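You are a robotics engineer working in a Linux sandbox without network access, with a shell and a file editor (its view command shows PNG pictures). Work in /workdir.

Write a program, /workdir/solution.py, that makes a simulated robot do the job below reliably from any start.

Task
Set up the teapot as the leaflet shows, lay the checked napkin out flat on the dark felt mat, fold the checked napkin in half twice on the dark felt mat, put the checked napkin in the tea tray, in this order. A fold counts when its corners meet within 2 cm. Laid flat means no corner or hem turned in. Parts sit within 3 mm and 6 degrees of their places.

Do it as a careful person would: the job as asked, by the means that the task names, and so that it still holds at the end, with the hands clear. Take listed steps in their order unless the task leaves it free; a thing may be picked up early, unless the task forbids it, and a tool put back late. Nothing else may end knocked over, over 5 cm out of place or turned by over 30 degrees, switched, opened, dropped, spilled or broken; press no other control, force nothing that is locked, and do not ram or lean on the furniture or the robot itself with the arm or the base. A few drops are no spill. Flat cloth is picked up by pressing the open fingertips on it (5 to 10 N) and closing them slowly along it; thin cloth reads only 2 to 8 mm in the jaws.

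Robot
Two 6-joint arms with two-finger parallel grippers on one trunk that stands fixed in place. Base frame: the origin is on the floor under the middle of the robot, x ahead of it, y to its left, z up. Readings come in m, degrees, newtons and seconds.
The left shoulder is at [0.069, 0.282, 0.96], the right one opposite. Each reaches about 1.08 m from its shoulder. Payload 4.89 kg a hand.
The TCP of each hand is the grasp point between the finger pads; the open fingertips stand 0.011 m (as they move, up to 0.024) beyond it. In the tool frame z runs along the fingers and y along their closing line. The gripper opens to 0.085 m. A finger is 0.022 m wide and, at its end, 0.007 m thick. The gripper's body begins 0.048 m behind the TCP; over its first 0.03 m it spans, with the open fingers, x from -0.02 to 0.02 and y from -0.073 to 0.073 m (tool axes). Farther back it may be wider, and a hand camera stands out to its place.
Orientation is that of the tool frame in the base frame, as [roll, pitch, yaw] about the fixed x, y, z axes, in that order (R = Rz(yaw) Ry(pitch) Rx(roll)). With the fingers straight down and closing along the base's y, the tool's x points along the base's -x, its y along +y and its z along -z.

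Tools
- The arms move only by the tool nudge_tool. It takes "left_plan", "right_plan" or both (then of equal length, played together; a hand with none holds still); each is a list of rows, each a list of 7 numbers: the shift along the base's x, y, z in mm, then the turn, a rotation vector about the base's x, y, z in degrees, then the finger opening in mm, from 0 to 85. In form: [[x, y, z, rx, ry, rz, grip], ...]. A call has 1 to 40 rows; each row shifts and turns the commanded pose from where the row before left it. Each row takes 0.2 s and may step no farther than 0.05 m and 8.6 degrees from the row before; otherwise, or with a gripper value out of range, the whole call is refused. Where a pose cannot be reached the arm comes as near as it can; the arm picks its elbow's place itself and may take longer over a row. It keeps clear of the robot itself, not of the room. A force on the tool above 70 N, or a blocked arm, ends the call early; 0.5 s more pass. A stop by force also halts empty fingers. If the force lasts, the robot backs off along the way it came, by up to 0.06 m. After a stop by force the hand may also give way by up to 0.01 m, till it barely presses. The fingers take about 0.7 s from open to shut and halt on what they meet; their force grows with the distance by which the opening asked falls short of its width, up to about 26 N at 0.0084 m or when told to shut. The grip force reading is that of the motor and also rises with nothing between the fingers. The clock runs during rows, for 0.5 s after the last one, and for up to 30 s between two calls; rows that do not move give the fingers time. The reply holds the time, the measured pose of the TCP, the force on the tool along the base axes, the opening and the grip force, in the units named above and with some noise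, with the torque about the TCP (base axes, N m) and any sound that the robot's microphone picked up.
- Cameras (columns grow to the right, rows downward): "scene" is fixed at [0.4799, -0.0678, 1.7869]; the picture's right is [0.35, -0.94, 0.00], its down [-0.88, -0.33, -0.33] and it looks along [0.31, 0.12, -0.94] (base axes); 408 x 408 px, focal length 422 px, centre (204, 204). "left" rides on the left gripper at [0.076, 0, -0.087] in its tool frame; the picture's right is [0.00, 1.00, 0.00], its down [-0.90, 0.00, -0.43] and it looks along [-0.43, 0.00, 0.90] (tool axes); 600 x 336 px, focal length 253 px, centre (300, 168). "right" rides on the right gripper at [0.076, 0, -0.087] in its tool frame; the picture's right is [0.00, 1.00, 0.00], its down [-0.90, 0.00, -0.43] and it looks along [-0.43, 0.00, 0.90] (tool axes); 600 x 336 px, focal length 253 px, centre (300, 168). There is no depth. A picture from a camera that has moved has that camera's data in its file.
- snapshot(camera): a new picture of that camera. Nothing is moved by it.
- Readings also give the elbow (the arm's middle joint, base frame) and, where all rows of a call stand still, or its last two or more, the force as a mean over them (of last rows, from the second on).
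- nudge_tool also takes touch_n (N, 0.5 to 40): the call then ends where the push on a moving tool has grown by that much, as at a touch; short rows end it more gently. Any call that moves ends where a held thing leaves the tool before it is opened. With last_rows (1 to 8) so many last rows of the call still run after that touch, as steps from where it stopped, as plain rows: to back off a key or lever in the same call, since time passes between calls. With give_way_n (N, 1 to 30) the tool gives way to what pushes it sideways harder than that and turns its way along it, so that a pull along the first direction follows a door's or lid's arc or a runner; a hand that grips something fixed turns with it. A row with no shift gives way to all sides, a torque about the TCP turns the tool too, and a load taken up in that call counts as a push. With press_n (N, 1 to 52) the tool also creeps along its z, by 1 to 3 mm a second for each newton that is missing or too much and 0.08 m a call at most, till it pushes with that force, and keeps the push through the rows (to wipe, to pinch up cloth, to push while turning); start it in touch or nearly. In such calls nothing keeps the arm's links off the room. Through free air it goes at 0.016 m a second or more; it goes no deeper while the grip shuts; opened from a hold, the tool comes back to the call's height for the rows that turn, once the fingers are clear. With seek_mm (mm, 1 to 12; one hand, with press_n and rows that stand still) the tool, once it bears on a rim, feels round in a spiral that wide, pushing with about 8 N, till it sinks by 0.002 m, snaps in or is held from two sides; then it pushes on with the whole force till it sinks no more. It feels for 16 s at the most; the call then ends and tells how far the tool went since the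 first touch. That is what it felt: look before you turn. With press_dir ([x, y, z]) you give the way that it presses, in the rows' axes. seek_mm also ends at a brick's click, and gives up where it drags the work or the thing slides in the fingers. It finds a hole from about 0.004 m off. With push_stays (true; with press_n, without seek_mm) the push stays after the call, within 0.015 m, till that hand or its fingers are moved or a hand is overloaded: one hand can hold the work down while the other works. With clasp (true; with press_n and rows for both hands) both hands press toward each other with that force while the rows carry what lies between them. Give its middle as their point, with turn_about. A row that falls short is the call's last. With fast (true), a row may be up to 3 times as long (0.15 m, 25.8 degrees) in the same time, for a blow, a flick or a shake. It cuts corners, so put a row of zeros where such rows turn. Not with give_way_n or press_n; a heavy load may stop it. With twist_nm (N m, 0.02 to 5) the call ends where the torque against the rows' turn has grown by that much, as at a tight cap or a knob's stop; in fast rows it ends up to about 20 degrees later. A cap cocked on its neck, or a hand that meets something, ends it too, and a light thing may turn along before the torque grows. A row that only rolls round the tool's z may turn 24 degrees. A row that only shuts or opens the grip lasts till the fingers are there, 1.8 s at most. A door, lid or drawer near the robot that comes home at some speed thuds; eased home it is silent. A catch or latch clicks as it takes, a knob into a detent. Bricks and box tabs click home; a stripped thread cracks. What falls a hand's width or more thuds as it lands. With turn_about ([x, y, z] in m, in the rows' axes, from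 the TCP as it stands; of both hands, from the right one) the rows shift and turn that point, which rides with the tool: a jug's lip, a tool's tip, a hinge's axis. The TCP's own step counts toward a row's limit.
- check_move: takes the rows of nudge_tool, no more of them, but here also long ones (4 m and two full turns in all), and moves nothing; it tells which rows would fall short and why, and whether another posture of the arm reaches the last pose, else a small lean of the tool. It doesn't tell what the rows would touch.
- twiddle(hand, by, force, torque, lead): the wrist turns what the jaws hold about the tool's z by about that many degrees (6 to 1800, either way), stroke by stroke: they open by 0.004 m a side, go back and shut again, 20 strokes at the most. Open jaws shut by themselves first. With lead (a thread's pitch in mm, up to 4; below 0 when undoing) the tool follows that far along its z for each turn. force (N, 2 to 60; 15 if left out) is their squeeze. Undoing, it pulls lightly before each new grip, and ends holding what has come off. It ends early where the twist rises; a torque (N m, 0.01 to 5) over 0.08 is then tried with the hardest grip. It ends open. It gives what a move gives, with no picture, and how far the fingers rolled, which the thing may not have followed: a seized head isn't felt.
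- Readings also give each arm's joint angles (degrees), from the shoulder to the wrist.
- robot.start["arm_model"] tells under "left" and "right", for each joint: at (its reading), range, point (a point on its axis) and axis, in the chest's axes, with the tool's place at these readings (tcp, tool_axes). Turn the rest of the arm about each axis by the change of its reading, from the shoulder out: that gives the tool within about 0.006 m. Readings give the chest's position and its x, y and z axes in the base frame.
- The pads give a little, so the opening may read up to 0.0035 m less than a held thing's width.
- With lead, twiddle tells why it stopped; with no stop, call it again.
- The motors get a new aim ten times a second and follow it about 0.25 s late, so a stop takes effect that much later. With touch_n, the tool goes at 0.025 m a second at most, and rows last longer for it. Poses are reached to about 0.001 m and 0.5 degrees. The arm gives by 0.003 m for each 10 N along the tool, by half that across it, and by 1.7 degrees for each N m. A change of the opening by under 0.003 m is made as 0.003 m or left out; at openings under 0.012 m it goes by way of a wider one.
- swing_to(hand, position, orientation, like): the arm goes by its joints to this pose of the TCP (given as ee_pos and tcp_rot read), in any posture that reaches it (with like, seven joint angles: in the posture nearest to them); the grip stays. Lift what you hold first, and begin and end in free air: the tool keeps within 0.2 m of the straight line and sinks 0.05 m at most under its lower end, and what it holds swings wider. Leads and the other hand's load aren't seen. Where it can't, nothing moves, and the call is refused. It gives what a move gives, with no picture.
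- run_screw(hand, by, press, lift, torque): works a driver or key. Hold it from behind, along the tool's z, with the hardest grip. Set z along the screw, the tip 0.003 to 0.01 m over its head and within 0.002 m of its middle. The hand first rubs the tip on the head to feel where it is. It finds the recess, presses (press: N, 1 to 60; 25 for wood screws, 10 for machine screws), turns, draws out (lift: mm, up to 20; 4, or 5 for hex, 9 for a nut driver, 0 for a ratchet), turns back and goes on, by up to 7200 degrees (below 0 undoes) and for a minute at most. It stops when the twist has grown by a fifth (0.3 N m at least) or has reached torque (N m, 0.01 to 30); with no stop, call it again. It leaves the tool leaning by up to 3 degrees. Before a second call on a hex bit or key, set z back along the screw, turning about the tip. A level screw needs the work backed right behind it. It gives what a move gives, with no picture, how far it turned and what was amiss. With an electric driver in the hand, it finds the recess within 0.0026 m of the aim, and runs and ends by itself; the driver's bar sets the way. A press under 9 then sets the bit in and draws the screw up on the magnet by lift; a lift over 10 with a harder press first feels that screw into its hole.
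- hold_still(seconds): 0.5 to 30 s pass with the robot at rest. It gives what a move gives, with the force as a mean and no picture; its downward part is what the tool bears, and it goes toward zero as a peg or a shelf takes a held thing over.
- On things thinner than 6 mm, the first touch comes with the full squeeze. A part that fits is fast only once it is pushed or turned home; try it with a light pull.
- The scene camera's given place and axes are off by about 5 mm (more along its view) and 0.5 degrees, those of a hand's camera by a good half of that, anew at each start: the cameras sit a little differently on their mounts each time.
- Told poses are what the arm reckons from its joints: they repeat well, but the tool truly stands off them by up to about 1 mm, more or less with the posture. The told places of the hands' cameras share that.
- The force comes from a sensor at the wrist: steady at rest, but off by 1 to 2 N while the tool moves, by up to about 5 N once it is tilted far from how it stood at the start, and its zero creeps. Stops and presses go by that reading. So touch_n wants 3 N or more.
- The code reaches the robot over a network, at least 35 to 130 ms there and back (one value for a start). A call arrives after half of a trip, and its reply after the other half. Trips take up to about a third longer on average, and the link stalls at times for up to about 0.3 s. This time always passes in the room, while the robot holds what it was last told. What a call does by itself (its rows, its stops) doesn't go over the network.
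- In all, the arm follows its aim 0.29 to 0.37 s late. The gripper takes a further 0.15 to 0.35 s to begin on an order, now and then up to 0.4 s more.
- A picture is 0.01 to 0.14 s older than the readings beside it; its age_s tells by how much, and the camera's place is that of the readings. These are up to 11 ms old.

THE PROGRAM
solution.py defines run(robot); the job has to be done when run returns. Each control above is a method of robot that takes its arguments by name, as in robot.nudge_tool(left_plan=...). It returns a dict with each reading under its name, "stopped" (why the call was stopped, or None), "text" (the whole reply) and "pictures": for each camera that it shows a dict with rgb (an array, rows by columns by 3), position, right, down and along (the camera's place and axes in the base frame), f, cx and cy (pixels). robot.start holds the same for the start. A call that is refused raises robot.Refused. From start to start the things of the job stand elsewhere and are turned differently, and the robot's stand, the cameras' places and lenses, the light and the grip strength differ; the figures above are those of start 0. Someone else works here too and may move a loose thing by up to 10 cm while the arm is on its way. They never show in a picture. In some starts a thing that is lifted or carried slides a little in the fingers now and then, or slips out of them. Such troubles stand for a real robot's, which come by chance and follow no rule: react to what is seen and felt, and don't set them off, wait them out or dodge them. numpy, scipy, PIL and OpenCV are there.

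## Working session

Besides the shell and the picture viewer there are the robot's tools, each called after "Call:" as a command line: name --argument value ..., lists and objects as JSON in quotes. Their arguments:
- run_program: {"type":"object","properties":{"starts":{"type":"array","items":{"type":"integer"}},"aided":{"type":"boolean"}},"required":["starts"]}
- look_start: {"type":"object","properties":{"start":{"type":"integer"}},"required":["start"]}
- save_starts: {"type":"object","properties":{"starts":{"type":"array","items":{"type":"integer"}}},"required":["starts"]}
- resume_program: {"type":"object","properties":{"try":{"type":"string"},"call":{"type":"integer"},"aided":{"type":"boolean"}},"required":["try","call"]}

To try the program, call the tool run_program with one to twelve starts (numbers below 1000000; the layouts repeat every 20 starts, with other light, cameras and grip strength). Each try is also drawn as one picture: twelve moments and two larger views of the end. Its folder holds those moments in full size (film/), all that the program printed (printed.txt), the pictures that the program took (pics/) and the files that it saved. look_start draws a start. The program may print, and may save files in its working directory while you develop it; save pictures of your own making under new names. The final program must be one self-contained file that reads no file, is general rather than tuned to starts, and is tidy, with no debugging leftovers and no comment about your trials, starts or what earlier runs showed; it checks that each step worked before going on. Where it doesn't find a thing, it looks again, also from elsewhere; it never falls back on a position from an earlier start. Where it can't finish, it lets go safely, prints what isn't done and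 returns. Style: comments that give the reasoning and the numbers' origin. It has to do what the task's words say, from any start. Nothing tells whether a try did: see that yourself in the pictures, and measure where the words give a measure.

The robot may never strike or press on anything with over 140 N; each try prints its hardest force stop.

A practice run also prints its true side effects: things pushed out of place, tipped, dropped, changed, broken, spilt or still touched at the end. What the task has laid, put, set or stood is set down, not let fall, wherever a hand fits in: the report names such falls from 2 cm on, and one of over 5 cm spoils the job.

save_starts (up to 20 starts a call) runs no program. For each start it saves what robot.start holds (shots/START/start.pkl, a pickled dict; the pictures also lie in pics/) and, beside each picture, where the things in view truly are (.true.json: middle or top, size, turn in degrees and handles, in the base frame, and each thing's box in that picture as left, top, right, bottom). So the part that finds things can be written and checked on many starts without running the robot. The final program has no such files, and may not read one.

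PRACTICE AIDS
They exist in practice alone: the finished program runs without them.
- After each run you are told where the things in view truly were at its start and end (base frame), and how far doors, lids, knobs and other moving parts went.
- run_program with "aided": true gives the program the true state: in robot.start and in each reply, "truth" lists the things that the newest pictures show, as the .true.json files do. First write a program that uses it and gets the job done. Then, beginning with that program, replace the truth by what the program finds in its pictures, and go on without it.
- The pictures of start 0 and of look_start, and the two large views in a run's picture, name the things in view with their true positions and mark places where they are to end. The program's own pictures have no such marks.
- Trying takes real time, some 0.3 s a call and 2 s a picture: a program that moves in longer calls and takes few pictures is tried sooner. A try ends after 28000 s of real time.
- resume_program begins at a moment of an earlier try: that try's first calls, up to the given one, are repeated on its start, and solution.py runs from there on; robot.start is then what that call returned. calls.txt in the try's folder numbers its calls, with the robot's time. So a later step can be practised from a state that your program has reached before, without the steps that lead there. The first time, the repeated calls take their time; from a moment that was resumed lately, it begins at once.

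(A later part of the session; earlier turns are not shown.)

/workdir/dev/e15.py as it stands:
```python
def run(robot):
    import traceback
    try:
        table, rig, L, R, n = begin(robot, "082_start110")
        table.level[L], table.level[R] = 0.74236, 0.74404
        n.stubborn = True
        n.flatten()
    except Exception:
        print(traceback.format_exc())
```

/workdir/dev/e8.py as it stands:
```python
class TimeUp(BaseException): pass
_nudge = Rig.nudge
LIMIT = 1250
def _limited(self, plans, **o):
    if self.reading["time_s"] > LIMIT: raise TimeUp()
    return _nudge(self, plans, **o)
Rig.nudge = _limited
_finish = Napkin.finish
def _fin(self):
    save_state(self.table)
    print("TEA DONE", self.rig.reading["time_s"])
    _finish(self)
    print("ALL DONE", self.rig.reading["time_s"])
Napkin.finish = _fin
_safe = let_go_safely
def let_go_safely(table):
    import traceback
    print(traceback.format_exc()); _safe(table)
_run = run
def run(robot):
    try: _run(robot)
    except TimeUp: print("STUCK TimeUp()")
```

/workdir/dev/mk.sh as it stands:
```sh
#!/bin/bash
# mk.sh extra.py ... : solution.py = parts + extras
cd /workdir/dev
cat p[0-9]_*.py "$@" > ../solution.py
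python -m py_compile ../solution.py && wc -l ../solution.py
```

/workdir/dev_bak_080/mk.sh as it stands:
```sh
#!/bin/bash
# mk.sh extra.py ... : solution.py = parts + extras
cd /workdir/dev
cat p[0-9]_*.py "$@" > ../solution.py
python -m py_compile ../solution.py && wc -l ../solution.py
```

```bash
cd /workdir/dev && ls ../runs | grep ^096 | sed 's/096_start//' | xargs python brief.py 096
```

```text
112 : <TEA DONE 366.6> sl2.1 kite0.317 sr2.1 tip0.24 sl5.9 sl2.4 [12]0.843/20b[2,3,0,0] [12]0.843/20b[2,3,0,0] [13]0.961/8b[0,0,11,0] [14]0.966/5b[0,1,7,1] sl2.1+r2.4 F[16]140x285=>39(z17) sr3.5+l0.0 sl2.4 F[25]152x171=>81(z0) <AGAIN: the corners do not meet> sl8.0 kite0.252 sl0.0 sl2.1 kite0.247 sl6.3 kite0.286 sl1.8 kite0.314 sr2.1 tip0.216 sl2.4 [43]0.78/29b[2,0,0,0] [43]0.78/29b[2,0,0,0] [44]0.956/10b[1,0,0,12] [45]0.96/6b[1,0,0,8] sl2.1+r2.1 F[47]142x281=>29(z20) sr7.7+l2.8 <STUCK TimeUp()>
113 : <TEA DONE 356.2> sl2.4 kite0.306 sr2.0 tip0.226 sl2.0 [11]0.698/32b[2,24,0,0] [11]0.698/32b[2,24,0,0] [12]0.942/8b[0,23,0,0] [12]0.942/8b[0,23,0,0] [13]0.942/10b[0,24,0,0] [13]0.942/10b[0,24,0,0] [14]0.945/6OUTb[0,20,0,0] [14]0.945/6OUTb[0,20,0,0] [15]0.943/9b[1,22,0,0] [15]0.943/9b[1,22,0,0] [16]0.945/6OUTb[0,20,0,0] [16]0.945/6OUTb[0,20,0,0] <AGAIN: it does not come out flat> sl2.4 kite0.345 sr6.1 tip0.221 sl2.0 [28]0.707/44b[1,21,0,0] [28]0.707/44b[1,21,0,0] [29]0.92/11OUTb[0,19,0,0] [29]0.92/11OUTb[0,19,0,0] [30]0.956/4b[0,18,0,4] [31]0.975/7b[0,15,1,3] [32]0.974/6OUTb[0,14,3,0] [32]0.974/6OUTb[0,14,3,0] [33]0.973/5b[0,15,1,3] [34]0.976/5b[0,15,4,2] [35]0.975/6OUTb[0,14,3,1] [35]0.975/6OUTb[0,14,3,1] [36]0.971/4b[0,15,5,4] [37]0.971/4b[0,15,5,5] [38]0.97/6OUTb[0,14,4,2] [38]0.97/6OUTb[0,14,4,2] <AGAIN: it does not come out flat> sl2.4 kite0.349 sr2.4 tip0.222 sl2.0 <STUCK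 TimeUp()>
114 : <TEA DONE 573.7> sl2.0 kite0.351 sr2.0 tip0.236 sl2.0 [11]0.811/28b[0,1,0,0] [11]0.811/28b[0,1,0,0] [12]0.974/6b[0,0,0,0] [13]0.974/6b[0,0,1,0] sl2.0+r2.0 F[15]143x281=>4(z3) sr1.6+l2.9 sr2.0 F[24]146x146=>12(z5) sh5,5c0.333 F[25]142x144=>16(z3) sh1,4c0.346 sr4.0 sh3,4c0.351 F[29]142x144=>7(z8) sh3,3c0.349 <ALL DONE 998.0>
115 : <TEA DONE 377.3> sl2.0 kite0.338 sr2.0 tip0.227 sl2.4 [11]0.583/22b[2,13,0,6] [11]0.583/22b[2,13,0,6] <AGAIN: it does not come out flat> sl2.0 kite0.324 <AGAIN: a corner could not be pinched > sl2.0 kite0.341 sr2.4 tip0.236 sl2.0 [26]0.751/27b[6,13,0,0] [26]0.751/27b[6,13,0,0] [27]0.956/10b[0,11,0,0] [28]0.968/9OUTb[0,6,0,0] [29]0.971/9b[0,8,0,0] [29]0.971/9b[0,8,0,0] sl2.0+r2.0 F[31]140x284=>10(z9) sr6.8+l2.8 F[37]145x152=>23(z11) sh5,2c0.341 F[38]146x149=>22(z10) sh3,1c0.339 sr2.8 sh5,-0c0.341 F[42]142x147=>17(z14) sh1,0c0.337 <ALL DONE 1031.2>
116 : <TEA DONE 387.8> sl2.0 kite0.343 sr2.0 tip0.238 sl0.0 sl1.3 sl2.8 sl1.5 <AGAIN: a corner could not be pinched > sl2.4 kite0.351 sr2.0 tip0.228 sl2.0 [22]0.86/25b[0,8,0,0] [22]0.86/25b[0,8,0,0] [23]0.951/6b[0,9,0,1] [23]0.951/6b[0,9,0,1] [24]0.966/8b[0,12,0,2] [25]0.973/5b[0,8,2,0] sl2.4+r2.4 F[27]140x282=>4(z5) sr1.5+l2.8 sr4.3 F[36]141x149=>11(z6) sh10,1c0.355 F[37]142x143=>13(z5) sh4,2c0.352 sr3.2 sh5,3c0.35 F[41]141x143=>8(z10) sh2,0c0.353 <ALL DONE 1041.6>
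117 : <TEA DONE 345.4> sl2.5 kite0.353 sr2.5 tip0.233 sl2.5 [11]0.783/22b[0,10,0,0] [11]0.783/22b[0,10,0,0] [12]0.955/10b[0,10,0,0] [13]0.956/8b[0,2,0,0] sl2.0+r2.0 F[15]140x280=>30(z4) sr2.0+l2.5 F[21]147x148=>28(z8) sh6,2c0.338 F[22]143x147=>31(z3) sh-0,-0c0.333 sr3.1 sh1,1c0.342 F[26]142x142=>28(z8) sh1,0c0.336 <ALL DONE 740.7>
118 : <TEA DONE 309.5> sl2.7 kite0.34 sr1.5 sr2.5 tip0.223 sl3.2 sl2.0 [13]0.772/22b[2,8,0,0] [13]0.772/22b[2,8,0,0] [14]0.947/10b[0,9,0,0] [14]0.947/10b[0,9,0,0] [15]0.949/12b[1,10,0,0] [15]0.949/12b[1,10,0,0] [16]0.955/9OUTb[1,11,0,0] [16]0.955/9OUTb[1,11,0,0] [17]0.952/11b[1,10,0,0] [17]0.952/11b[1,10,0,0] [18]0.958/8b[1,10,0,0] [19]0.965/8OUTb[1,4,0,1] [20]0.957/10b[1,3,0,0] [20]0.957/10b[1,3,0,0] sl2.0+r2.5 F[22]140x285=>10(z7) sr2.7+l0.0 sl3.5 F[31]148x149=>28(z8) sh2,12c0.331 sr2.0 sh12,8c0.341 F[34]141x155=>24(z6) sh12,7c0.341 F[35]145x146=>25(z9) sh1,5c0.34 sr2.0 sh15,4c0.328 F[38]140x156=>25(z6) sh15,4c0.323 F[39]142x145=>25(z7) sh1,2c0.341 sr2.0 sh17,4c0.315 F[42]144x159=>31(z5) sh17,5c0.309 F[43]143x158=>38(z3) sh13,3c0.337 F[44]142x157=>40(z3) sh1,-0c0.329 sr1.5 F[46]142x156=>39(z6) sh3,2c0.344 F[47]142x156=>39(z5) sh0,-0c0.335 sr0.8 F[49]140x154=>38(z5) <AGAIN: the folded napkin could not be> sl2.0 kite0.324 sr2.0 tip0.216 sl2.0 [60]0.557/32b[1,7,32,1] [60]0.557/32b[1,7,32,1] <AGAIN: it does not come out flat> <STUCK TimeUp()>
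119 : <TEA DONE 345.5> sl2.0 kite0.334 sr2.0 tip0.226 sl2.0 [11]0.849/19b[2,0,0,0] [11]0.849/19b[2,0,0,0] [12]0.97/6b[0,0,0,0] [13]0.972/8b[0,0,0,0] sl2.0+r2.4 F[15]140x284=>16(z12) sr2.4+l2.7 F[21]143x161=>30(z6) <AGAIN: the corners do not meet> sl2.0 kite0.242 sl2.7 kite0.275 sl2.4 kite0.266 sl2.0 kite0.332 sr2.4 tip0.216 sl2.4 [38]0.712/36b[4,4,0,0] [38]0.712/36b[4,4,0,0] [39]0.932/23b[2,5,1,0] [39]0.932/23b[2,5,1,0] [40]0.973/8b[3,6,1,0] [41]0.979/7b[3,6,0,0] sl2.0+r2.0 F[43]140x282=>13(z12) sr1.6+l2.0 sr2.0+l2.0 sl2.0 F[56]169x182=>99(z9) <AGAIN: the corners do not meet> <STUCK TimeUp()>
122 : <TEA DONE 361.0> sl2.0 kite0.332 sr2.0 tip0.241 sl2.0 [11]0.826/31b[2,3,0,0] [11]0.826/31b[2,3,0,0] [12]0.973/8b[0,0,0,0] [13]0.973/8b[0,1,1,0] sl2.0+r2.0 F[15]140x285=>10(z5) sr2.0+l0.0 sl2.0 sl2.0 F[27]180x199=>150(z21) <AGAIN: the corners do not meet> sl2.0 kite0.338 sr2.4 tip0.233 sl4.4 sl2.0 [39]0.678/31OUTb[0,0,0,0] [39]0.678/31OUTb[0,0,0,0] [40]0.954/10b[0,1,1,0] [40]0.954/10b[0,1,1,0] [41]0.976/6b[0,1,6,0] [42]0.976/7b[0,1,6,1] sl2.0+r2.0 F[44]142x287=>11(z10) sr1.6+l2.0 sr3.6+l2.4 F[54]141x150=>16(z15) sh12,4c0.308 F[55]142x142=>14(z10) sh3,3c0.345 sr2.8 sh4,3c0.342 F[59]140x142=>13(z16) sh3,2c0.339 <ALL DONE 1180.0>
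124 : <TEA DONE 383.7> sl2.4 kite0.335 sr1.9 tip0.244 sl1.9 [11]0.855/16b[0,11,0,0] [11]0.855/16b[0,11,0,0] [12]0.953/6b[0,10,0,0] [12]0.953/6b[0,10,0,0] [13]0.96/8b[0,10,0,0] [14]0.974/7b[0,4,0,0] sl1.9+r1.9 F[17]141x282=>10(z10) sr2.7+l3.5 F[23]141x145=>11(z10) sh3,2c0.348 F[24]142x145=>13(z8) sh1,2c0.346 sr4.9 sh2,3c0.335 F[28]140x143=>10(z12) sh2,1c0.344 <ALL DONE 813.0>
126 : <TEA DONE 380.8> sl2.0 kite0.324 sr2.0 tip0.242 sl5.2 sl5.6 sl2.0 [13]0.764/28OUTb[0,2,0,0] [13]0.764/28OUTb[0,2,0,0] [14]0.954/6b[0,0,20,0] [14]0.954/6b[0,0,20,0] [15]0.966/7OUTb[0,0,22,0] [15]0.966/7OUTb[0,0,22,0] [16]0.969/5b[0,0,21,0] <AGAIN: it does not come out flat> sl2.0 kite0.338 sr2.3 tip0.233 sl2.0 [28]0.729/38b[0,3,0,0] [28]0.729/38b[0,3,0,0] [29]0.967/7b[0,3,0,0] [30]0.971/8OUTb[0,5,0,0] [31]0.979/8b[0,4,0,1] [31]0.979/8b[0,4,0,1] sl2.0+r2.0 F[33]143x281=>6(z6) sr1.6+l2.9 sr2.9 F[42]148x150=>17(z9) sh9,10c0.347 F[43]146x149=>22(z10) sh7,8c0.354 F[44]148x149=>29(z7) sh2,9c0.333 sr3.2 sh5,7c0.356 F[48]143x144=>10(z13) sh2,6c0.35 <ALL DONE 1118.9>
129 : <TEA DONE 391.7> sl1.6 kite0.35 sr2.1 tip0.24 sl2.1 [11]0.843/24b[2,2,0,0] [11]0.843/24b[2,2,0,0] [12]0.961/7b[1,2,0,0] [13]0.962/7b[0,3,0,0] sl2.1+r2.1 F[16]142x282=>5(z4) sr4.8+l2.8 F[22]142x149=>11(z5) sh10,3c0.343 F[23]142x144=>14(z3) sh1,4c0.349 sr3.9 sh9,-1c0.248 F[26]141x143=>8(z4) sh2,4c0.351 sr3.2 sh3,4c0.349 F[30]141x142=>7(z7) sh3,4c0.349 <ALL DONE 848.8>
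```

```bash
cd /workdir/dev && ls ../runs | grep ^082 | sed 's/082_start//' | xargs python brief.py 082; cat show.sh; ls ../runs | tail -40
```

```text
100 : <TEA DONE 409.6> sl2.4 kite0.332 sr2.1 tip0.236 sl6.3 sl2.1 [12]0.797/24b[0,1,0,0] [12]0.797/24b[0,1,0,0] [13]0.968/6b[0,0,0,0] [14]0.967/8b[0,1,0,0] sl2.1+r2.1 F[16]141x284=>8(z5) sr1.8+l2.4 F[22]143x143=>13(z10) sh5,3c0.343 F[23]140x142=>13(z5) sh1,2c0.345 sr3.8 sh5,2c0.35 F[27]140x144=>10(z12) sh4,2c0.345 <ALL DONE 847.0>
101 : <TEA DONE 355.8> sl2.8 kite0.31 sr2.1 tip0.246 sl2.1 [11]0.844/35b[1,1,0,0] [11]0.844/35b[1,1,0,0] [12]0.965/8b[1,0,0,0] [13]0.965/8b[0,0,0,0] sl2.1+r2.1 F[15]140x282=>6(z4) sr2.4+l3.2 F[21]141x143=>8(z7) sh3,1c0.343 F[22]141x144=>11(z6) sh0,2c0.341 sr3.8 sh2,-0c0.342 F[26]140x142=>7(z10) sh2,1c0.339 <ALL DONE 747.0>
102 : <TEA DONE 344.4> sl2.1 kite0.326 sr2.1 tip0.243 sl2.1 [11]0.833/24b[0,0,0,0] [11]0.833/24b[0,0,0,0] [12]0.965/7b[0,0,0,0] [13]0.966/8b[0,0,0,0] sl2.1+r2.1 F[15]140x284=>7(z5) sr1.5+l2.1 F[21]188x190=>139(z10) <AGAIN: the corners do not meet> sl0.0 sl1.5 sl2.1 kite0.265 sl3.6 kite0.253 sl1.5 sl2.9 kite0.251 sl12.0 kite0.284 sl8.7 kite0.332 sr2.1 tip0.2 sl2.1 <STUCK TimeUp()>
103 : <TEA DONE 328.8> sl2.0 kite0.327 sr2.0 tip0.243 sl2.0 [11]0.844/16b[1,2,0,0] [11]0.844/16b[1,2,0,0] [12]0.972/10b[0,1,0,0] [13]0.973/10b[0,1,0,0] sl2.0+r2.0 F[15]141x282=>7(z5) sr1.7+l2.8 F[21]143x151=>17(z10) sh4,15c0.345 F[22]140x151=>16(z8) sh2,12c0.348 sr3.9 sh5,9c0.354 F[26]142x149=>11(z12) sh4,8c0.35 <ALL DONE 705.4>
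104 : <TEA DONE 322.2> sl2.3 kite0.303 sr2.0 tip0.211 sl2.0 [11]0.743/50b[0,1,0,0] [11]0.743/50b[0,1,0,0] [12]0.948/12b[0,2,0,0] [12]0.948/12b[0,2,0,0] [13]0.956/12b[0,1,0,0] [14]0.955/11b[0,1,0,0] [15]0.958/10b[0,0,1,0] [15]0.958/10b[0,0,1,0] sl2.0+r2.0 F[18]141x279=>12(z13) sr1.7+l2.3 F[24]149x153=>24(z6) sh4,14c0.345 F[25]144x152=>26(z5) sh1,10c0.343 sr1.7 F[27]145x153=>26(z7) sh4,11c0.344 F[28]145x152=>30(z5) sh4,9c0.35 sr2.0 sh14,3c0.298 F[31]142x156=>26(z8) sh13,5c0.329 F[32]143x145=>26(z6) sh2,3c0.343 sr1.7 F[34]144x146=>27(z8) sh6,3c0.351 F[35]145x146=>28(z5) sh0,3c0.342 sr1.7 F[37]144x144=>28(z8) sh4,3c0.352 F[38]144x146=>30(z5) sh0,3c0.34 sr2.0 sh12,2c0.337 F[41]142x153=>25(z8) <AGAIN: the folded napkin could not be> sl0.0 sl1.7 kite0.256 sr2.0 tip0.135 <AGAIN: it did not open into a triangl> <STUCK TimeUp()>
105 : <TEA DONE 335.1> sl1.9 kite0.35 sr2.6 tip0.236 sl0.6 sl1.9 [12]0.782/28b[2,0,0,0] [12]0.782/28b[2,0,0,0] [13]0.946/9b[3,0,0,0] [13]0.946/9b[3,0,0,0] [14]0.97/7b[0,0,1,0] [15]0.978/5b[1,1,1,0] sl1.9+r1.9 F[18]140x281=>2(z7) sr0.0+l2.9 f2no F[23]146x261=>7(z8) <AGAIN: the corners do not meet> sl0.0 sl1.6 kite0.306 sr0.6 sr1.6 tip0.23 sl1.9 [36]0.817/24b[0,0,0,0] [36]0.817/24b[0,0,0,0] [37]0.938/22b[0,0,0,0] [37]0.938/22b[0,0,0,0] [38]0.956/14b[0,0,0,0] [38]0.956/14b[0,0,0,0] [39]0.961/10b[1,0,0,0] [40]0.961/10b[0,0,0,0] sl1.9+r1.9 F[42]142x284=>15(z19) sr1.6+l2.6 F[48]142x145=>23(z21) sh6,3c0.343 <STUCK TimeUp()>
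106 : <TEA DONE 354.1> sl2.0 kite0.328 sr2.0 tip0.236 sl2.0 [11]0.806/25b[0,0,0,0] [11]0.806/25b[0,0,0,0] [12]0.974/7b[0,0,0,0] [13]0.975/6b[0,0,0,0] sl2.4+r2.4 F[16]143x281=>4(z3) sr1.6+l2.4 <lost None [2.4, 0.0]> <AGAIN: the napkin slipped> sl3.6 kite0.132 sl0.0 sl1.6 kite0.264 sl2.8 kite0.35 sr2.0 tip0.22 sl2.0 [36]0.7/33b[0,0,0,0] [36]0.7/33b[0,0,0,0] [37]0.93/10b[0,0,0,0] [37]0.93/10b[0,0,0,0] [38]0.961/10b[0,0,2,0] [39]0.962/11b[0,0,1,0] sl2.0+r2.0 F[41]141x283=>6(z5) <STUCK TimeUp()>
107 : <TEA DONE 364.3> sl2.4 kite0.317 sr2.7 tip0.222 sl2.0 [11]0.813/32b[0,2,5,0] [11]0.813/32b[0,2,5,0] [12]0.961/4b[0,3,8,0] [13]0.966/9b[0,2,0,0] sl2.4+r2.0 F[15]142x280=>19(z19) sr2.7+l4.4 F[21]141x144=>9(z2) sh3,2c0.342 F[22]141x144=>10(z2) sh-1,2c0.338 sr5.3 sh2,2c0.345 F[26]141x144=>7(z5) sh2,1c0.338 <ALL DONE 769.6>
108 : <TEA DONE 355.2> sl2.0 kite0.323 sr2.0 tip0.239 sl2.0 [11]0.836/38b[1,2,0,0] [11]0.836/38b[1,2,0,0] [12]0.962/11b[0,2,0,0] [13]0.961/12b[0,2,0,0] sl2.0+r2.0 F[15]141x281=>15(z15) sr2.0+l3.2 F[21]146x146=>14(z8) sh9,5c0.35 F[22]141x145=>15(z6) sh2,4c0.351 sr3.6 sh4,5c0.347 F[26]143x145=>10(z10) sh3,6c0.347 <ALL DONE 754.9>
109 : <TEA DONE 297.1> sl1.5 sl2.4 kite0.299 sr2.1 tip0.227 sl0.0 sl0.0 sl2.1 [14]0.735/29b[0,2,0,0] [14]0.735/29b[0,2,0,0] [15]0.958/10b[1,2,0,0] [16]0.956/10b[1,2,0,0] sl2.1+r2.1 F[18]144x281=>9(z3) sr2.1+l2.1 F[24]143x149=>24(z5) sh6,19c0.302 <AGAIN: the folded napkin could not be> sl1.2 sl0.0 sl0.9 <AGAIN: a corner could not be pinched > sr2.1 <AGAIN: no corner was to be had as it > sl2.1 kite0.314 sr2.4 tip0.229 sl1.5 sl2.1 [41]0.691/29b[5,0,0,0] [41]0.691/29b[5,0,0,0] [42]0.973/6b[3,0,0,2] [43]0.973/5b[2,0,0,1] sl2.1+r2.1 <STUCK TimeUp()>
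110 : <TEA DONE 483.3> sl2.0 kite0.361 sr2.0 tip0.242 sl2.4 [11]0.807/12OUTb[1,3,3,0] [11]0.807/12OUTb[1,3,3,0] [12]0.961/6b[1,2,8,0] [13]0.971/5OUTb[1,2,14,0] [14]0.963/4b[2,1,17,0] [15]0.972/7b[0,2,10,0] [16]0.953/7b[2,2,32,0] [16]0.953/7b[2,2,32,0] [17]0.941/5OUTb[2,2,3,0] [17]0.941/5OUTb[2,2,3,0] [18]0.963/6b[1,1,12,0] [19]0.972/7b[1,1,13,0] [20]0.958/8b[1,1,12,0] [21]0.963/4b[1,1,30,0] <AGAIN: it does not come out flat> sl1.6 kite0.357 sr2.0 tip0.235 sl10.4 sl4.4 <STUCK TimeUp()>
111 : <TEA DONE 322.8> sl2.3 kite0.338 sr2.3 tip0.235 sl2.0 [11]0.802/29b[1,13,0,0] [11]0.802/29b[1,13,0,0] [12]0.952/10b[0,11,0,0] [12]0.952/10b[0,11,0,0] [13]0.958/11b[0,12,0,0] [14]0.958/9b[0,5,0,0] sl2.0+r2.0 F[16]140x283=>12(z7) sr2.3+l3.1 F[22]142x143=>11(z8) sh4,1c0.35 F[23]141x143=>16(z9) sh2,2c0.347 sr4.3 sh5,2c0.347 F[27]142x143=>12(z13) sh4,0c0.339 <ALL DONE 745.8>
#!/bin/bash
# show.sh run from to scale cols : montage of numbered pictures
cd /workdir/runs/$1
python /workdir/dev/mont.py /workdir/v/${6:-a}.png ${4:-0.7} ${5:-7} $(ls [0-9]*.png | awk -v a=$2 -v b=$3 '{n=$0+0; if (n>=a && n<=b) print n, $0}' | sort -n | cut -d' ' -f2)
079_start55
080_start55
081_start55
082_start100
082_start101
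082_start102
082_start103
082_start104
082_start105
082_start106
082_start107
082_start108
082_start109
082_start110
082_start111
083_start102
084_start102
085_start102
086_start102
087_start102
088_start102
089_start102
090_start102
091_start102
092_start110
093_start110
094_start110
095_start110
096_start112
096_start113
096_start114
096_start115
096_start116
096_start117
096_start118
096_start119
096_start122
096_start124
096_start126
096_start129
```

```bash
cd /workdir/dev && ls ../runs/082_start100 | head -80 | tr '\n' ' '; echo; ls ../runs/082_start100/*.py 2>/dev/null; diff ../dev_bak_080/p6_napkin.py p6_napkin.py | sed -n 1,400p | grep -n -A60 -B5 "fold_twice" | head -200
```

```text
01look.pkl 01look.png 02close.pkl 02close.png 03look.pkl 03look.png 04close.pkl 04close.png 05hang.png 06hang.png 07look.pkl 07look.png 08close.pkl 08close.png 09close.pkl 09close.png 10hang.png 11hang.png 12look.pkl 12look.png 13look.pkl 13look.png 14look.pkl 14look.png 15drape.png 16look.pkl 16look.png 17close.pkl 17close.png 18close.pkl 18close.png 19f2.png 20f2.png 21drape.png 22look.pkl 22look.png 23look.pkl 23look.png 24nip.png 25look.pkl 25look.png 26stow.png 27look.pkl 27look.png calls.txt film film.png log.txt pics printed.txt solution.py state.pkl 
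../runs/082_start100/solution.py
```

```bash
cd /workdir/runs && for d in 082_* 096_*; do echo "$d: $(grep -E '^(edge|shut)' $d/log.txt | grep -A1 -B1 '^edge left' | tr '\n' ' ' | sed 's/  */ /g' | cut -c1-700)"; done
```

```text
082_start100: edge right [-0.914 -0.0188 0.4915] edge left [0.1835 0.3549 1.234 ] shut [('right', 1.8, 33.9), ('left', 2.4, 34.2)] 
082_start101: edge right [-1.0606 -0.4347 -0.0662] edge left [-1.6247 -1.1417 -0.28 ] shut [('right', 2.4, 37.6), ('left', 3.2, 37.7)] 
082_start102: edge right [0.5401 1.0955 2.3934] edge left [-2.8857 -2.3368 -1.9009] shut [('right', 1.5, 35.5), ('left', 2.1, 28.6)] 
082_start103: edge right [0.1312 0.7297 1.3989] edge left [0.711 1.1432 3.2053] shut [('right', 1.7, 37.7), ('left', 2.8, 37.5)] 
082_start104: edge right [-3.201 -2.0867 -1.4762] edge left [0.5985 2.3118 3.3867] shut [('right', 1.7, 32.8), ('left', 2.3, 35.9)] 
082_start105: edge right [1.0804 1.5676 2.1858] edge left [-3.6443 -3.2256 -2.9564] shut [('right', 0.0, 30.2), ('left', 2.9, 40.2)] -- edge right [1.4201 1.9617 2.7047] edge left [-1.2492 -0.7025 0.2493] shut [('right', 1.6, 40.2), ('left', 2.6, 39.9)] 
082_start106: edge right [2.0104 2.7584 3.1025] edge left [0.1567 0.5908 1.3887] shut [('right', 1.6, 0.1), ('left', 2.4, 31.7)] -- edge right [-0.5322 0.0729 0.4544] edge left [0.4408 1.0988 1.6398] 
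082_start107: edge right [1.9575 2.4105 2.7985] edge left [1.0163 1.3662 2.0571] shut [('right', 2.7, 20.2), ('left', 4.4, 19.4)] 
082_start108: edge right [1.3066 1.7231 1.9809] edge left [-0.7777 -0.3537 0.2042] shut [('right', 2.0, 8.2), ('left', 3.2, 9.9)] 
082_start109: edge right [0.349 0.8728 1.6652] edge left [2.2774 2.4578 2.8816] shut [('right', 2.1, 4.6), ('left', 2.1, 42.6)] 
082_start110: 
082_start111: edge right [-1.5151 -0.41 -0.0311] edge left [1.7631 2.5258 3.3739] shut [('right', 2.3, 23.7), ('left', 3.1, 5.3)] 
096_start112: edge right [-0.9863 -0.3388 0.2916] edge left [1.7053 3.0511 3.7663] shut [('right', 3.5, 3.8), ('left', 0.0, 20.3)] edge left [2.3101 6.9578 8.3403] shut [('left', 2.4, 3.7)] -- edge right [-1.4956 -1.0585 -0.64 ] edge left [3.8149 4.2993 4.7679] shut [('right', 7.7, 8.8), ('left', 2.8, 25.1)] 
096_start113: 
096_start114: edge right [-0.3484 0.1925 0.7736] edge left [3.9112 5.0621 6.9323] shut [('right', 1.6, 30.5), ('left', 2.9, 9.7)] 
096_start115: edge right [0.3712 1.4344 2.0108] edge left [0.5081 0.6841 0.8988] shut [('right', 6.8, 21.8), ('left', 2.8, 39.9)] 
096_start116: edge right [1.1774 1.5927 2.016 ] edge left [-0.331 -0.053 0.1074] shut [('right', 1.5, 28.4), ('left', 2.8, 29.0)] 
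096_start117: edge right [-1.463 -1.0596 -0.8056] edge left [2.8793 3.2684 4.1188] shut [('right', 2.0, 16.5), ('left', 2.5, 30.4)] 
096_start118: edge right [1.3518 1.7718 2.1466] edge left [-1.0191 -0.3934 0.3327] shut [('right', 2.7, 29.1), ('left', 0.0, 23.4)] edge left [1.8657 3.0666 4.6018] shut [('left', 3.5, 21.0)] 
096_start119: edge right [1.1348 1.5014 2.2365] edge left [-0.8094 -0.3333 0.1379] shut [('right', 2.4, 34.2), ('left', 2.7, 32.7)] -- edge right [-0.9023 -0.3922 0.0534] edge left [-0.1728 0.2318 0.7685] shut [('right', 1.6, 33.5), ('left', 2.0, 33.6)] edge right [0.3371 0.9418 1.5814] edge left [0.3272 1.2503 2.2443] shut [('right', 2.0, 31.9), ('left', 2.0, 29.6)] edge left [1.6436 2.7301 3.4083] shut [('left', 2.0, 33.9)] 
096_start122: edge right [0.9029 1.9302 2.501 ] edge left [-0.1417 0.1676 1.5086] shut [('right', 2.0, 38.6), ('left', 0.0, 31.7)] edge left [5.4169 7.1557 9.8048] shut [('left', 2.0, 9.8)] edge left [ 5.6511 8.1936 13.7145] shut [('left', 2.0, 38.2)] -- edge right [-3.2642 -2.2925 -0.4581] edge left [4.2113 6.9007 9.2559] shut [('right', 1.6, 38.9), ('left', 2.0, 37.9)] edge right [-0.6189 0.0741 1.1579] edge left [2.6013 3.2108 5.6983] shut [('right', 3.6, 12.0), ('left', 2.4, 39.3)] 
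096_start124: edge right [-1.6306 -0.5105 0.4578] edge left [2.226 2.5775 2.975 ] shut [('right', 2.7, 24.3), ('left', 3.5, 24.4)] 
096_start126: edge right [0.5791 1.0492 1.3881] edge left [2.345 4.28 5.3924] shut [('right', 1.6, 22.5), ('left', 2.9, 9.0)] 
096_start129: edge right [0.6827 1.4258 2.3714] edge left [-1.0508 -0.5926 -0.1529] shut [('right', 4.8, 4.1), ('left', 2.8, 26.2)] 
```

```bash
cd /workdir/dev && ./mk.sh dbg.py e8.py >/dev/null; diff ../runs/082_start100/solution.py ../runs/096_start112/solution.py
```

```text
736,739d735
< def note(*words):
<     print(*words)
< 
< 
765a762,778
>     def overviews(self):
>         """Pictures of the whole table: the scene camera's, then the hands' from high up."""
>         yield self.scene()
>         for hand in self.rig.right, self.rig.left:
>             hand.go(tool((self.parked(hand).p[0] + 0.15, hand.base[1] / 2, TABLE + 0.4), 0, 25), rest=1)
>             view = hand.view()
>             hand.go(self.parked(hand))
>             yield view
> 
>     def fixture(self, thing, low, high, z):
>         """Finds the mat or the tray between the corners low and high."""
>         for view in self.overviews():
>             for pose, score in thing.candidates(view, low, high, z, 1):
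>                 if score > 0.3:
>                     return thing.fit(view, pose, (10, 10, 0, 0, 0, 5))[0]
>         raise Stuck(f"the {thing.name} is not to be seen")
> 
770,775c783,784
<         view = self.scene()
<         found = MAT.candidates(view, (0.5, -0.6), (1.1, 0.6), TABLE + MAT_THICK * MM, 1)
<         if not found or found[0][1] < 0.3:
<             raise Stuck("the felt mat is not to be seen")
<         rough = MAT.fit(view, found[0][0], (10, 10, 0, 0, 0, 5))[0]
<         rig.cast = colour_cast(view, rough)
---
>         rough = self.fixture(MAT, (0.5, -0.6), (1.1, 0.6), TABLE + MAT_THICK * MM)
>         rig.cast = colour_cast(self.scene(), rough)
778,780d786
<         self.scene_shift = at(self.place[MAT].p - rough.p, 0)
<         self.front = self.place[MAT].p[0] - (MAT_HALF + 35) * MM
<         view = self.scene()
782,785c788,791
<         found = TRAY.candidates(view, middle - (0.3, 0.7, 0), middle + (0.3, 0.7, 0), TABLE, 1)
<         if not found or found[0][1] < 0.3:
<             raise Stuck("the tea tray is not to be seen")
<         self.place[TRAY] = TRAY.fit(view, found[0][0], (10, 10, 0, 0, 0, 5))[0]
---
>         self.scene_shift = at(middle - rough.p, 0)
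>         self.front = middle[0] - (MAT_HALF + 35) * MM
>         self.place[TRAY] = self.fixture(TRAY, middle - (0.3, 0.7, 0), middle + (0.3, 0.7, 0), TABLE)
>         view = self.scene()
858c864
<         """Looks the table over with the hands' cameras for a part that the scene camera does not show."""
---
>         """Looks the table over with the hands' cameras for a thing that the scene camera does not show."""
1028c1034
<             raise Stuck("the warmer is not to be seen")
---
>             self.table.search(WARMER)
1049c1055,1056
<         """Within 2 mm and 4 degrees, which leaves 1 mm and 2 degrees for the error of measuring.
---
>         """Within 2 mm and 4 degrees, which leaves 1 mm and 2 degrees for the error of measuring; the
>         pot has to be nearer, as the parts that go into it may still push it a little.
1054c1061,1062
<         return apart(pose.p, seat.p) < 2 * MM and -4 * MM < pose.p[2] - seat.p[2] < 2.5 * MM and max(askew, pose.tilt) < 4
---
>         return apart(pose.p, seat.p) < (1.5 if thing is POT else 2) * MM and -4 * MM < pose.p[2] - seat.p[2] < 2.5 * MM \
>             and max(askew, pose.tilt) < 4
1206c1214,1215
<         if share > 0.55 and (apart(new.p, old.p) > 0.8 * MM or abs(wrap(new.yaw - old.yaw)) > 0.6):  # else it is noise
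---
>         noise = (2 if thing is LID else 0.8) * MM  # the infuser's rim blurs the pot's
>         if share > 0.55 and (apart(new.p, old.p) > noise or abs(wrap(new.yaw - old.yaw)) > 0.6):
1263a1273,1274
>             if thing is POT:  # let go, it ends 0.7 mm nearer to the robot than it hung
>                 seat = seat.moved(0.7 * MM * unit(at(seat.p - hand.base, 0)))
1374,1375c1385,1389
<         """Where this corner of an open napkin ends, if it lies flat."""
<         return self.hems_meet(np.linalg.norm(self.outline - corner.p, axis=1).argmin(), 35, 90)[0]
---
>         """Where this corner of an open napkin ends, if it lies flat. The hems are followed from
>         the middle of what may be a blunt end."""
>         reach = self.outline @ toward(self.squared().yaw + 45 + 90 * np.floor((heading(corner.p - self.middle) - self.squared().yaw) / 90))
>         end = self.outline[reach > reach.max() - 8 * MM].mean(0)
>         return self.hems_meet(np.linalg.norm(self.outline - end, axis=1).argmin(), 42, 95)[0]
1476a1491
> PATIENCE = 1650  # s; a whole attempt takes about 400, so five are begun
1712a1728,1735
>     def diagonal(self, hand, sheet, corner, *insets):
>         """Where the shut fingertips go to bear on an open napkin's diagonal, so far from the tip."""
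>         tip = sheet.tip(corner)
>         inward = unit(sheet.middle - tip)
>         if tip[0] > sheet.middle[0]:  # leaning fingers bear on their near edge
>             tip = tip + 9 * MM * unit(at(tip - hand.base, 0))
>         return [tip + inset * inward for inset in insets]
> 
1718,1722c1741
<             tip = sheet.tip(corner)
<             if tip[0] > sheet.middle[0]:  # leaning fingers bear on their near edge
<                 tip = tip + 9 * MM * unit(at(tip - hand.base, 0))
<             line = [tip + inset * unit(sheet.middle - tip) for inset in (0.038, 0.003)]
<             paths[hand] = [pose.raised(4 * MM) for pose in self.along(hand, line)]
---
>             paths[hand] = [pose.raised(4 * MM) for pose in self.along(hand, self.diagonal(hand, sheet, corner, 0.038, 0.003))]
1755a1775,1776
>                 if max(map(sheet.bluntness, sheet.square())) > 20 * MM:
>                     break  # that much is turned under, and strokes only take it along
1807c1828,1834
<         if sheet.share > 0.9 * 4 * np.prod(sheet.box()[1]) / NAPKIN ** 2 and sheet.share < 0.6:
---
>         if sheet.share > 0.9:
>             # Open but for a creased corner. If its clockwise neighbour is taken first (or else the
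>             # corner itself), it trails in the end and is drawn open over the table's edge.
>             ring = [sheet.square()[k] for k in (0, 2, 3, 1)]
>             worst = int(np.argmax([sheet.bluntness(corner) for corner in ring]))
>             tail, bites = ring[worst - 3] if self.gets_at(left, ring[worst - 3]) else ring[worst], BITES
>         elif sheet.share > 0.9 * 4 * np.prod(sheet.box()[1]) / NAPKIN ** 2 and sheet.share < 0.6:
1943,1944c1970,1971
<     def halved(self, middle, play=9 * MM):
<         return self.folded(middle, 0.36, NAPKIN / 2, NAPKIN, play)
---
>     def halved(self, middle):
>         return self.folded(middle, 0.36, NAPKIN / 2, NAPKIN, 9 * MM)
1957a1985,1987
>         if not all(poses.values()):
>             self.stubborn = True
>             raise Setback("a hem lies out of reach")
1985c2015,2017
<         pose = self.pinch_pose(hand, point, yaw, span).raised(2 * MM)
---
>         pose = self.pinch_pose(hand, point, yaw, span)
>         if pose is None:
>             raise Setback("the fold lies out of reach")
1989c2021
<         self.drag({hand: pose}, {hand: distance * toward(yaw)}, 3)
---
>         self.drag({hand: pose.raised(2 * MM)}, {hand: distance * toward(yaw)}, 3)
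1992,2005c2024,2041
<         """The top layer is first drawn back a little. Then the left fingertips bear on the lower
<         layer's hem, and the top layer rides along."""
<         insets = {self.left: 1.3 * MM, self.right: 2.5 * MM}
<         for back in 9, 4, 4:
<             frame, half = sheet.box()
<             across = frame.R[:, 0] * np.sign(frame.R[:, 0] @ toward(self.slant))
<             fold, hem = frame.p - half[0] * across, frame.p + half[0] * across
<             self.slide_top(fold + 0.035 * across, heading(across), 70, -back * MM)
<             # The first fold kinks in the upper half and takes cloth from it; 5 mm more on that side make up for it.
<             fold += 5 * MM * np.cross(UP, across)
<             poses = {self.right: self.on_edge(self.right, fold, heading(across), 48, 10, insets[self.right]),
<                      self.left: self.on_edge(self.left, hem, heading(-across), 48, 17, insets[self.left])}
<             if self.pinch(poses, 48, press=5):
<                 snap("f2", "left", "right")
---
>         """The top layer is first drawn back a little, so that the left fingertips bear on both hems.
>         At the right hand the lower layer follows by the first fold."""
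>         frame, half = sheet.box()
>         across = frame.R[:, 0] * np.sign(frame.R[:, 0] @ toward(self.slant))
>         fold, hem = frame.p - half[0] * across, frame.p + half[0] * across
>         self.slide_top(fold + 0.035 * across, heading(across), 70, -9 * MM)
>         # The first fold kinks in the upper half and takes cloth from it; 5 mm more on that side make up for it.
>         bites = {self.right: (fold + 5 * MM * np.cross(UP, across), heading(across), 48, 10, 5.5 * MM),
>                  self.left: (hem, heading(-across), 48, 17, 1.5 * MM)}
>         hands = list(bites)
>         # Both hems read over 2.2 mm; a ridge that reads under 1.8 mm lies at the pads' very end.
>         for again, least in enumerate([(1.8, 2.2), (1.8, 2.2), (1.4, 1.9)]):
>             if again:
>                 self.unpinch(hands, 48)
>             self.pinch({hand: self.on_edge(hand, *bites[hand]) for hand in hands}, 48, press=5)
>             snap("f2", "left", "right")
>             hands = [hand for hand, width in zip(bites, least) if hand.opening < width]
>             if not hands:
2010,2014d2045
<             snap("f2no", "left", "right")
<             for hand in self.hands:
<                 insets[hand] += 2.5 * MM * (not self.holds(hand))
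<             self.unpinch(self.hands, 48)
<             sheet = self.halved(sheet.middle, (12 * MM, 24 * MM))  # what is left of the ridges is pinched up again
2089c2120,2121
<         for _ in range(12):
---
>         give_up = self.rig.reading["time_s"] + PATIENCE
>         while self.rig.reading["time_s"] < give_up:
2095c2127,2154
<         raise Stuck("the napkin is not folded and in the tray")
---
>         raise Stuck("no attempt at the napkin came out right")
> 
> 
> # ---------------------------------------------------------------- the job
> 
> def let_go_safely(table):
>     """Lowers what a hand still holds until it is borne, opens the jaws and takes the hands away."""
>     for hand in table.rig.hands:
>         if hand.opening > hand.grip + 1:  # the jaws stand on something
>             hand.go(hand.pose.raised(min(TABLE + 0.01 - tips(hand)[2], 0)), speed=0.025, touch_n=4)
>             hand.set_grip(hand.opening + 12)
>             hand.go(backed(hand.pose, 0.06), speed=0.05)
>     if MAT in table.place:
>         table.park()
> 
> 
> def run(robot):
>     table = Table(Rig(robot))
>     to_do = ["set up the teapot", "lay the napkin flat, fold it twice and put it in the tray"]
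>     try:
>         table.survey()
>         TeaSet(table).set_up()
>         to_do.pop(0)
>         Napkin(table).finish()
>         table.park()
>     except Exception as trouble:  # a refused call too: the hands must not stay as they are
>         print(f"Not done: {'; '.join(to_do)} ({trouble})")
>         let_go_safely(table)
2195c2254
< class TimeUp(Exception): pass
---
> class TimeUp(BaseException): pass
2197c2256
< LIMIT = 1100
---
> LIMIT = 1250
2202c2261,2269
< def run(robot):
---
> _finish = Napkin.finish
> def _fin(self):
>     save_state(self.table)
>     print("TEA DONE", self.rig.reading["time_s"])
>     _finish(self)
>     print("ALL DONE", self.rig.reading["time_s"])
> Napkin.finish = _fin
> _safe = let_go_safely
> def let_go_safely(table):
2204,2216c2271,2275
<     rig = Rig(robot); table = Table(rig)
<     try:
<         table.survey()
<         TeaSet(table).set_up()
<         save_state(table)
<         print("TEA DONE", rig.reading["time_s"])
<         Napkin(table).finish()
<         print("ALL DONE", rig.reading["time_s"])
<         table.park()
<     except (Stuck, TimeUp) as e:
<         print("STUCK", repr(e))
<     except Exception:
<         print(traceback.format_exc())
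---
>     print(traceback.format_exc()); _safe(table)
> _run = run
> def run(robot):
>     try: _run(robot)
>     except TimeUp: print("STUCK TimeUp()")
```

```bash
cd /workdir/dev; for f in f13 f14 f15; do echo "== $f"; cat $f.py; done; sed -n '/^folded?/,+14p' ../runs/096_start118/log.txt | head -40; cat cy.py e15.py; head -c 1500 ../runs/096_start118/calls.txt
```

```text
== f13
import sys,re,ast,glob,numpy as np
# per flatten: lower tip vs upper tip at the triangle, later bluntness and tip heights
for d in sorted(glob.glob('/workdir/runs/082*')+glob.glob('/workdir/runs/096*')):
    Ks=[];cur=None
    for l in open(d+'/log.txt'):
        m=re.match(r'(\d+)(\w+) t ([\d.]+) .*?K (\[\[.*?\]\])',l)
        if m: Ks.append((m[1]+m[2],np.array(ast.literal_eval(m[4]))))
        if l.startswith('tip '):
            n,K=Ks[-1]; o=np.argsort(-K[:,0])[:2]
            hang=Ks[-3][1]
            # distances from the diagonal's ends
            ends=[k for k in range(4) if k not in o]
            mid=K[ends].mean(0)
            cur=f"{d[-12:]} {n} tips {o} reach {[int(np.hypot(*(K[k]-mid)[:2])) for k in o]} z {K[o,2]-744} hang {(hang[o]-hang[ends].mean(0)).astype(int).tolist()} sh"
        elif cur and l.startswith('shut'): cur+=' '+re.findall(r"', ([\d.]+)",l)[0]
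        elif cur and l.startswith('flat?'):
            b=re.findall(r'\[.*?\]',l); K=Ks[-1][1]
            order=[int(np.argmax(K[:,:2]@v)) for v in ((-1,1),(-1,-1),(1,1),(1,-1))]
            print(cur,'| b',b[1].replace(' ',''),'idx',order,'z',K[order,2]-744); cur=None
        elif l.startswith('starting'): cur=None
== f14
import sys,re,ast,glob,numpy as np
# corner offsets (across fold 1, along it) after fold 1 and after the draw-back
for d in sorted(glob.glob('/workdir/runs/082*')+glob.glob('/workdir/runs/096*')):
    Ks=[];state=None
    for l in open(d+'/log.txt'):
        m=re.match(r'(\d+)(\w+) t ([\d.]+) .*?K (\[\[.*?\]\])',l)
        if m:
            K=np.array(ast.literal_eval(m[4]),float); Ks.append((m[1]+m[2],K))
            if state is not None and m[2]=='close':
                print(d[-12:],state[0],'fold1',state[1],'slid',off(K)); state=None
        if l.startswith('margins'):
            K=Ks[-1][1]; order=[int(np.argmax(K[:,:2]@v)) for v in ((-1,1),(-1,-1),(1,1),(1,-1))]
        if l.startswith('folded?') and float(re.findall(r'[\d.]+',l)[1])>0.25:
            K=Ks[-1][1]; u=K[order[0]]-K[order[1]]; u[2]=0; u/=np.linalg.norm(u); a=np.array([u[1],-u[0],0])
            def off(K): return [ (int((K[t]-K[b])@a),int((K[t]-K[b])@u),int((K[t]-K[b])[2])) for t,b in ((order[2],order[0]),(order[3],order[1]))]
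            state=(Ks[-1][0],off(K))
== f15
import sys,re,ast,glob,numpy as np
for d in sorted(glob.glob('/workdir/runs/075*')+glob.glob('/workdir/runs/082*')+glob.glob('/workdir/runs/096*')):
    K=None;out=None;order=None
    for l in open(d+'/log.txt'):
        m=re.match(r'(\d+)(\w+) t ([\d.]+) .*?K (\[\[.*?\]\])',l)
        if m: K=np.array(ast.literal_eval(m[4]),float); name=m[2]
        if l.startswith('margins'):
            order=[int(np.argmax(K[:,:2]@v)) for v in ((-1,1),(-1,-1),(1,1),(1,-1))]; mg=l.strip()[8:]
        if l.startswith('folded?') and float(re.findall(r'[\d.]+',l)[1])>0.25 and out is None: out=d[-9:]+' ' ; continue
        if out is None: continue
        if l.startswith('shut'): out+=' s'+'+'.join(x[0]+y for x,y in re.findall(r"'(\w+)', ([\d.]+)",l))
        if l.startswith('edge'): out+=' e'+l.split()[1][0]+'%.0f'%float(re.findall(r'-?[\d.]+',l)[1])
        if l.startswith('folded?') and 'Q' not in out:
            h=re.findall(r'[\d.]+',l)
            # layers from the bottom: far-left, near-left, near-right, far-right ; relative to the inner pair's mean
            ref=(K[order[0]]+K[order[1]])/2
            out+=f' Q{float(h[0])*1000:.0f}x{float(h[1])*1000:.0f} '+str([tuple(int(v) for v in (K[k]-ref)[:2]) for k in (order[2],order[0],order[1],order[3])]).replace(' ','')
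        if l.startswith('short'): out+=' sh'+','.join('%.0f'%float(x) for x in re.findall(r'-?[\d.]+',l)[:2])+'=%d'%np.linalg.norm(K[:,None]-K,axis=2).max()
        if l.startswith(('starting','ALL','STUCK')): print(out,l.strip()[-14:] if l[0]!='A' else 'DONE'); out=None
folded? [0.1403 0.2854] 0.494 52.147 [ 0.8094 -0.0089  0.7462]
23close t 750.8 open 0.52 top 0.753 K [[740, 132, 744], [956, -37, 744], [956, -41, 753], [745, 125, 751]] near 11.0 all 277.0
edge right [1.3518 1.7718 2.1466]
24close t 757.1 open 0.52 top 0.753 K [[740, 132, 744], [956, -37, 744], [956, -41, 753], [745, 125, 751]] near 11.0 all 277.0
edge left [-1.0191 -0.3934  0.3327]
shut [('right', 2.7, 29.1), ('left', 0.0, 23.4)]
25f2 t 771.2 open 0.47 K [[746, 120, 744], [942, -36, 744], [944, -43, 753], [756, 114, 751]] tips [[845, 37, 748], [774, -47, 747]] w [0.0, 2.7]
27close t 779.9 open 0.47 top 0.771 K [[746, 120, 744], [942, -37, 744], [944, -44, 753], [751, 112, 751]] near 12.0 all 257.0
edge left [1.8657 3.0666 4.6018]
shut [('left', 3.5, 21.0)]
28f2 t 794.6 open 0.45 K [[758, 122, 744], [940, -28, 744], [943, -33, 752], [774, 110, 750]] tips [[843, 34, 749], [774, -47, 747]] w [3.5, 2.7]
30drape t 800.7 open 0.08 K [[955, -3, 753], [953, -9, 759], [981, -14, 757], [940, -1, 774]] tips [[952, -13, 879], [952, -119, 880]] w [3.2, 2.5]
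31look t 817.7 open 0.26 top 0.763 K [[902, -3, 744], [902, -5, 745], [901, -7, 752], [877, 6, 744]] near 27.0 all 28.0
folded? [0.1485 0.1491] 0.259 2.087 [ 0.8331 -0.0702  0.7462]
short [ 1.8712 11.8059] 0.331
folded? [0.1411 0.1552] 0.262 92.805 [ 0.8093 -0.0694  0.7462]
short [11.9015  7.1655] 0.341
35look t 872.7 open 0.27 top 0.761 K [[887, -4, 744], [885, -5, 745], [882, -1, 753], [863, 4, 744]] near 22.0 all 25.0
folded? [0.145  0.1455] 0.255 94.02 [ 0.8185 -0.0719  0.7462]
short [0.9419 5.1934] 0.34
36nip t 883.8 open 0.26 K [[887, -4, 744], [885, -5, 745], [882, -1, 753], [863, 4, 744]] tips [[419, 449, 1000], [759, -56, 746]] w [85.3, 13.5]
shut [('right', 2.0, 28.7)]
37look t 896.0 open 0.27 top 0.775 K [[874, -10, 744], [871, -11, 745], [851, -1, 751], [852, -1, 744]] near 7.0 all 26.0
short [15.198   4.1404] 0.328
38look t 909.7 open 0.27 top 0.775 K [[874, -10, 744], [871, -11, 745], [852, 1, 750], [852, -1, 744]] near 6.0 all 25.0
folded? [0.1398 0.1563] 0.261 92.463 [ 0.7969 -0.0702  0.7462]
short [14.9286  4.3205] 0.323
39look t 923.6 open 0.26 top 0.77 K [[876, -9, 744], [874, -10, 745], [869, 1, 751], [852, -1, 744]] near 18.0 all 25.0
folded? [0.1418 0.1453] 0.253 94.389 [ 0.8062 -0.0718  0.7462]
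short [1.3348 1.5961] 0.341
folded? [0.1437 0.1587] 0.266 91.686 [ 0.7819 -0.0701  0.7462]
short [16.7587  4.7672] 0.309
43look t 973.8 open 0.27 top 0.771 K [[876, -17, 744], [875, -18, 745], [855, 2, 747], [840, -4, 744]] near 16.0 all 38.0
folded? [0.1431 0.1576] 0.264 92.347 [ 0.7976 -0.0711  0.7462]
short [12.6345  2.9289] 0.337
44look t 987.5 open 0.27 top 0.77 K [[876, -17, 744], [877, -18, 744], [872, 1, 747], [840, -4, 744]] near 33.0 all 40.0
folded? [0.1419 0.1568] 0.268 91.871 [ 0.7988 -0.0714  0.7462]
short [ 0.7206 -0.0562] 0.329
45nip t 998.4 open 0.27 K [[876, -17, 744], [877, -18, 744], [869, 0, 749], [840, -4, 744]] tips [[421, 449, 1000], [735, -53, 747]] w [85.3, 12.5]
shut [('right', 1.5, 0.4)]
def begin(robot, run):
    table = load_state(robot, "/workdir/runs/%s/state.pkl" % run); rig = table.rig
    for h in rig.hands: h.grip = min(85, round(h.opening)) if h.opening > 6 else 0
    _RIG[:] = [None, rig]
    return table, rig, rig.left, rig.right, Napkin(table)
def K(rig):
    return np.array(truth_of(rig.robot.snapshot(camera="scene"))["checked napkin"]["own_corners"])
def run(robot):
    import traceback
    try:
        table, rig, L, R, n = begin(robot, "082_start110")
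        table.level[L], table.level[R] = 0.74236, 0.74404
        n.stubborn = True
        n.flatten()
    except Exception:
        print(traceback.format_exc())
1 2.4 s nudge_tool
2 2.4 s snapshot
3 3.2 s snapshot
4 7.0 s nudge_tool
5 7.0 s snapshot
6 9.0 s nudge_tool
7 9.0 s snapshot
8 12.2 s nudge_tool
9 17.4 s nudge_tool
10 17.4 s snapshot
11 19.4 s nudge_tool
12 19.4 s snapshot
13 22.3 s nudge_tool
14 23.9 s snapshot
15 25.6 s snapshot
16 38.4 s nudge_tool
17 42.7 s nudge_tool
18 42.8 s snapshot
19 46.3 s nudge_tool
20 46.3 s snapshot
21 48.4 s nudge_tool
22 51.1 s nudge_tool
23 51.2 s snapshot
24 53.4 s nudge_tool
25 54.5 s nudge_tool
26 55.6 s nudge_tool
27 56.8 s nudge_tool
28 58.3 s nudge_tool
29 60.6 s nudge_tool
30 62.0 s nudge_tool
31 62.0 s snapshot
32 72.2 s nudge_tool
33 73.2 s nudge_tool
34 73.2 s snapshot
35 75.3 s nudge_tool
36 76.4 s nudge_tool
37 77.6 s nudge_tool
38 78.7 s nudge_tool
39 80.7 s nudge_tool
40 82.2 s nudge_tool
41 83.5 s nudge_tool
42 84.9 s nudge_tool
43 84.9 s snapshot
44 88.8 s nudge_tool
45 88.9 s snapshot
46 90.8 s nudge_tool
47 93.9 s nudge_tool
48 94.0 s snapshot
49 95.2 s nudge_tool
50 96.3 s nudge_tool
51 97.4 s nudge_tool
52 98.6 s nudge_tool
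53 100.1 s nudge_tool
54 102.5 s nudge_tool
55 103.8 s nudge_tool
56 103.8 s snapshot
57 114.3 s nudge_tool
58 116.0 s nudge_tool
59 116.0 s snapshot
60 117.9 s nudge_tool
61 119.0 s nudge_tool
62 120.1 s nudge_tool
63 121.2 s nudge_tool
64 123.8 s nudge_tool
65 125.3 s nudge_tool
66 126.7 s nudge_tool
67 128.0 s nudge_tool
68 128.1 s snapshot
69 131.9 s nudge_tool
70 131.9 s snapshot
71 133.8 s nudge_tool
72 138.3 s nudge_tool
73 138.3 s snapshot
74 1
```

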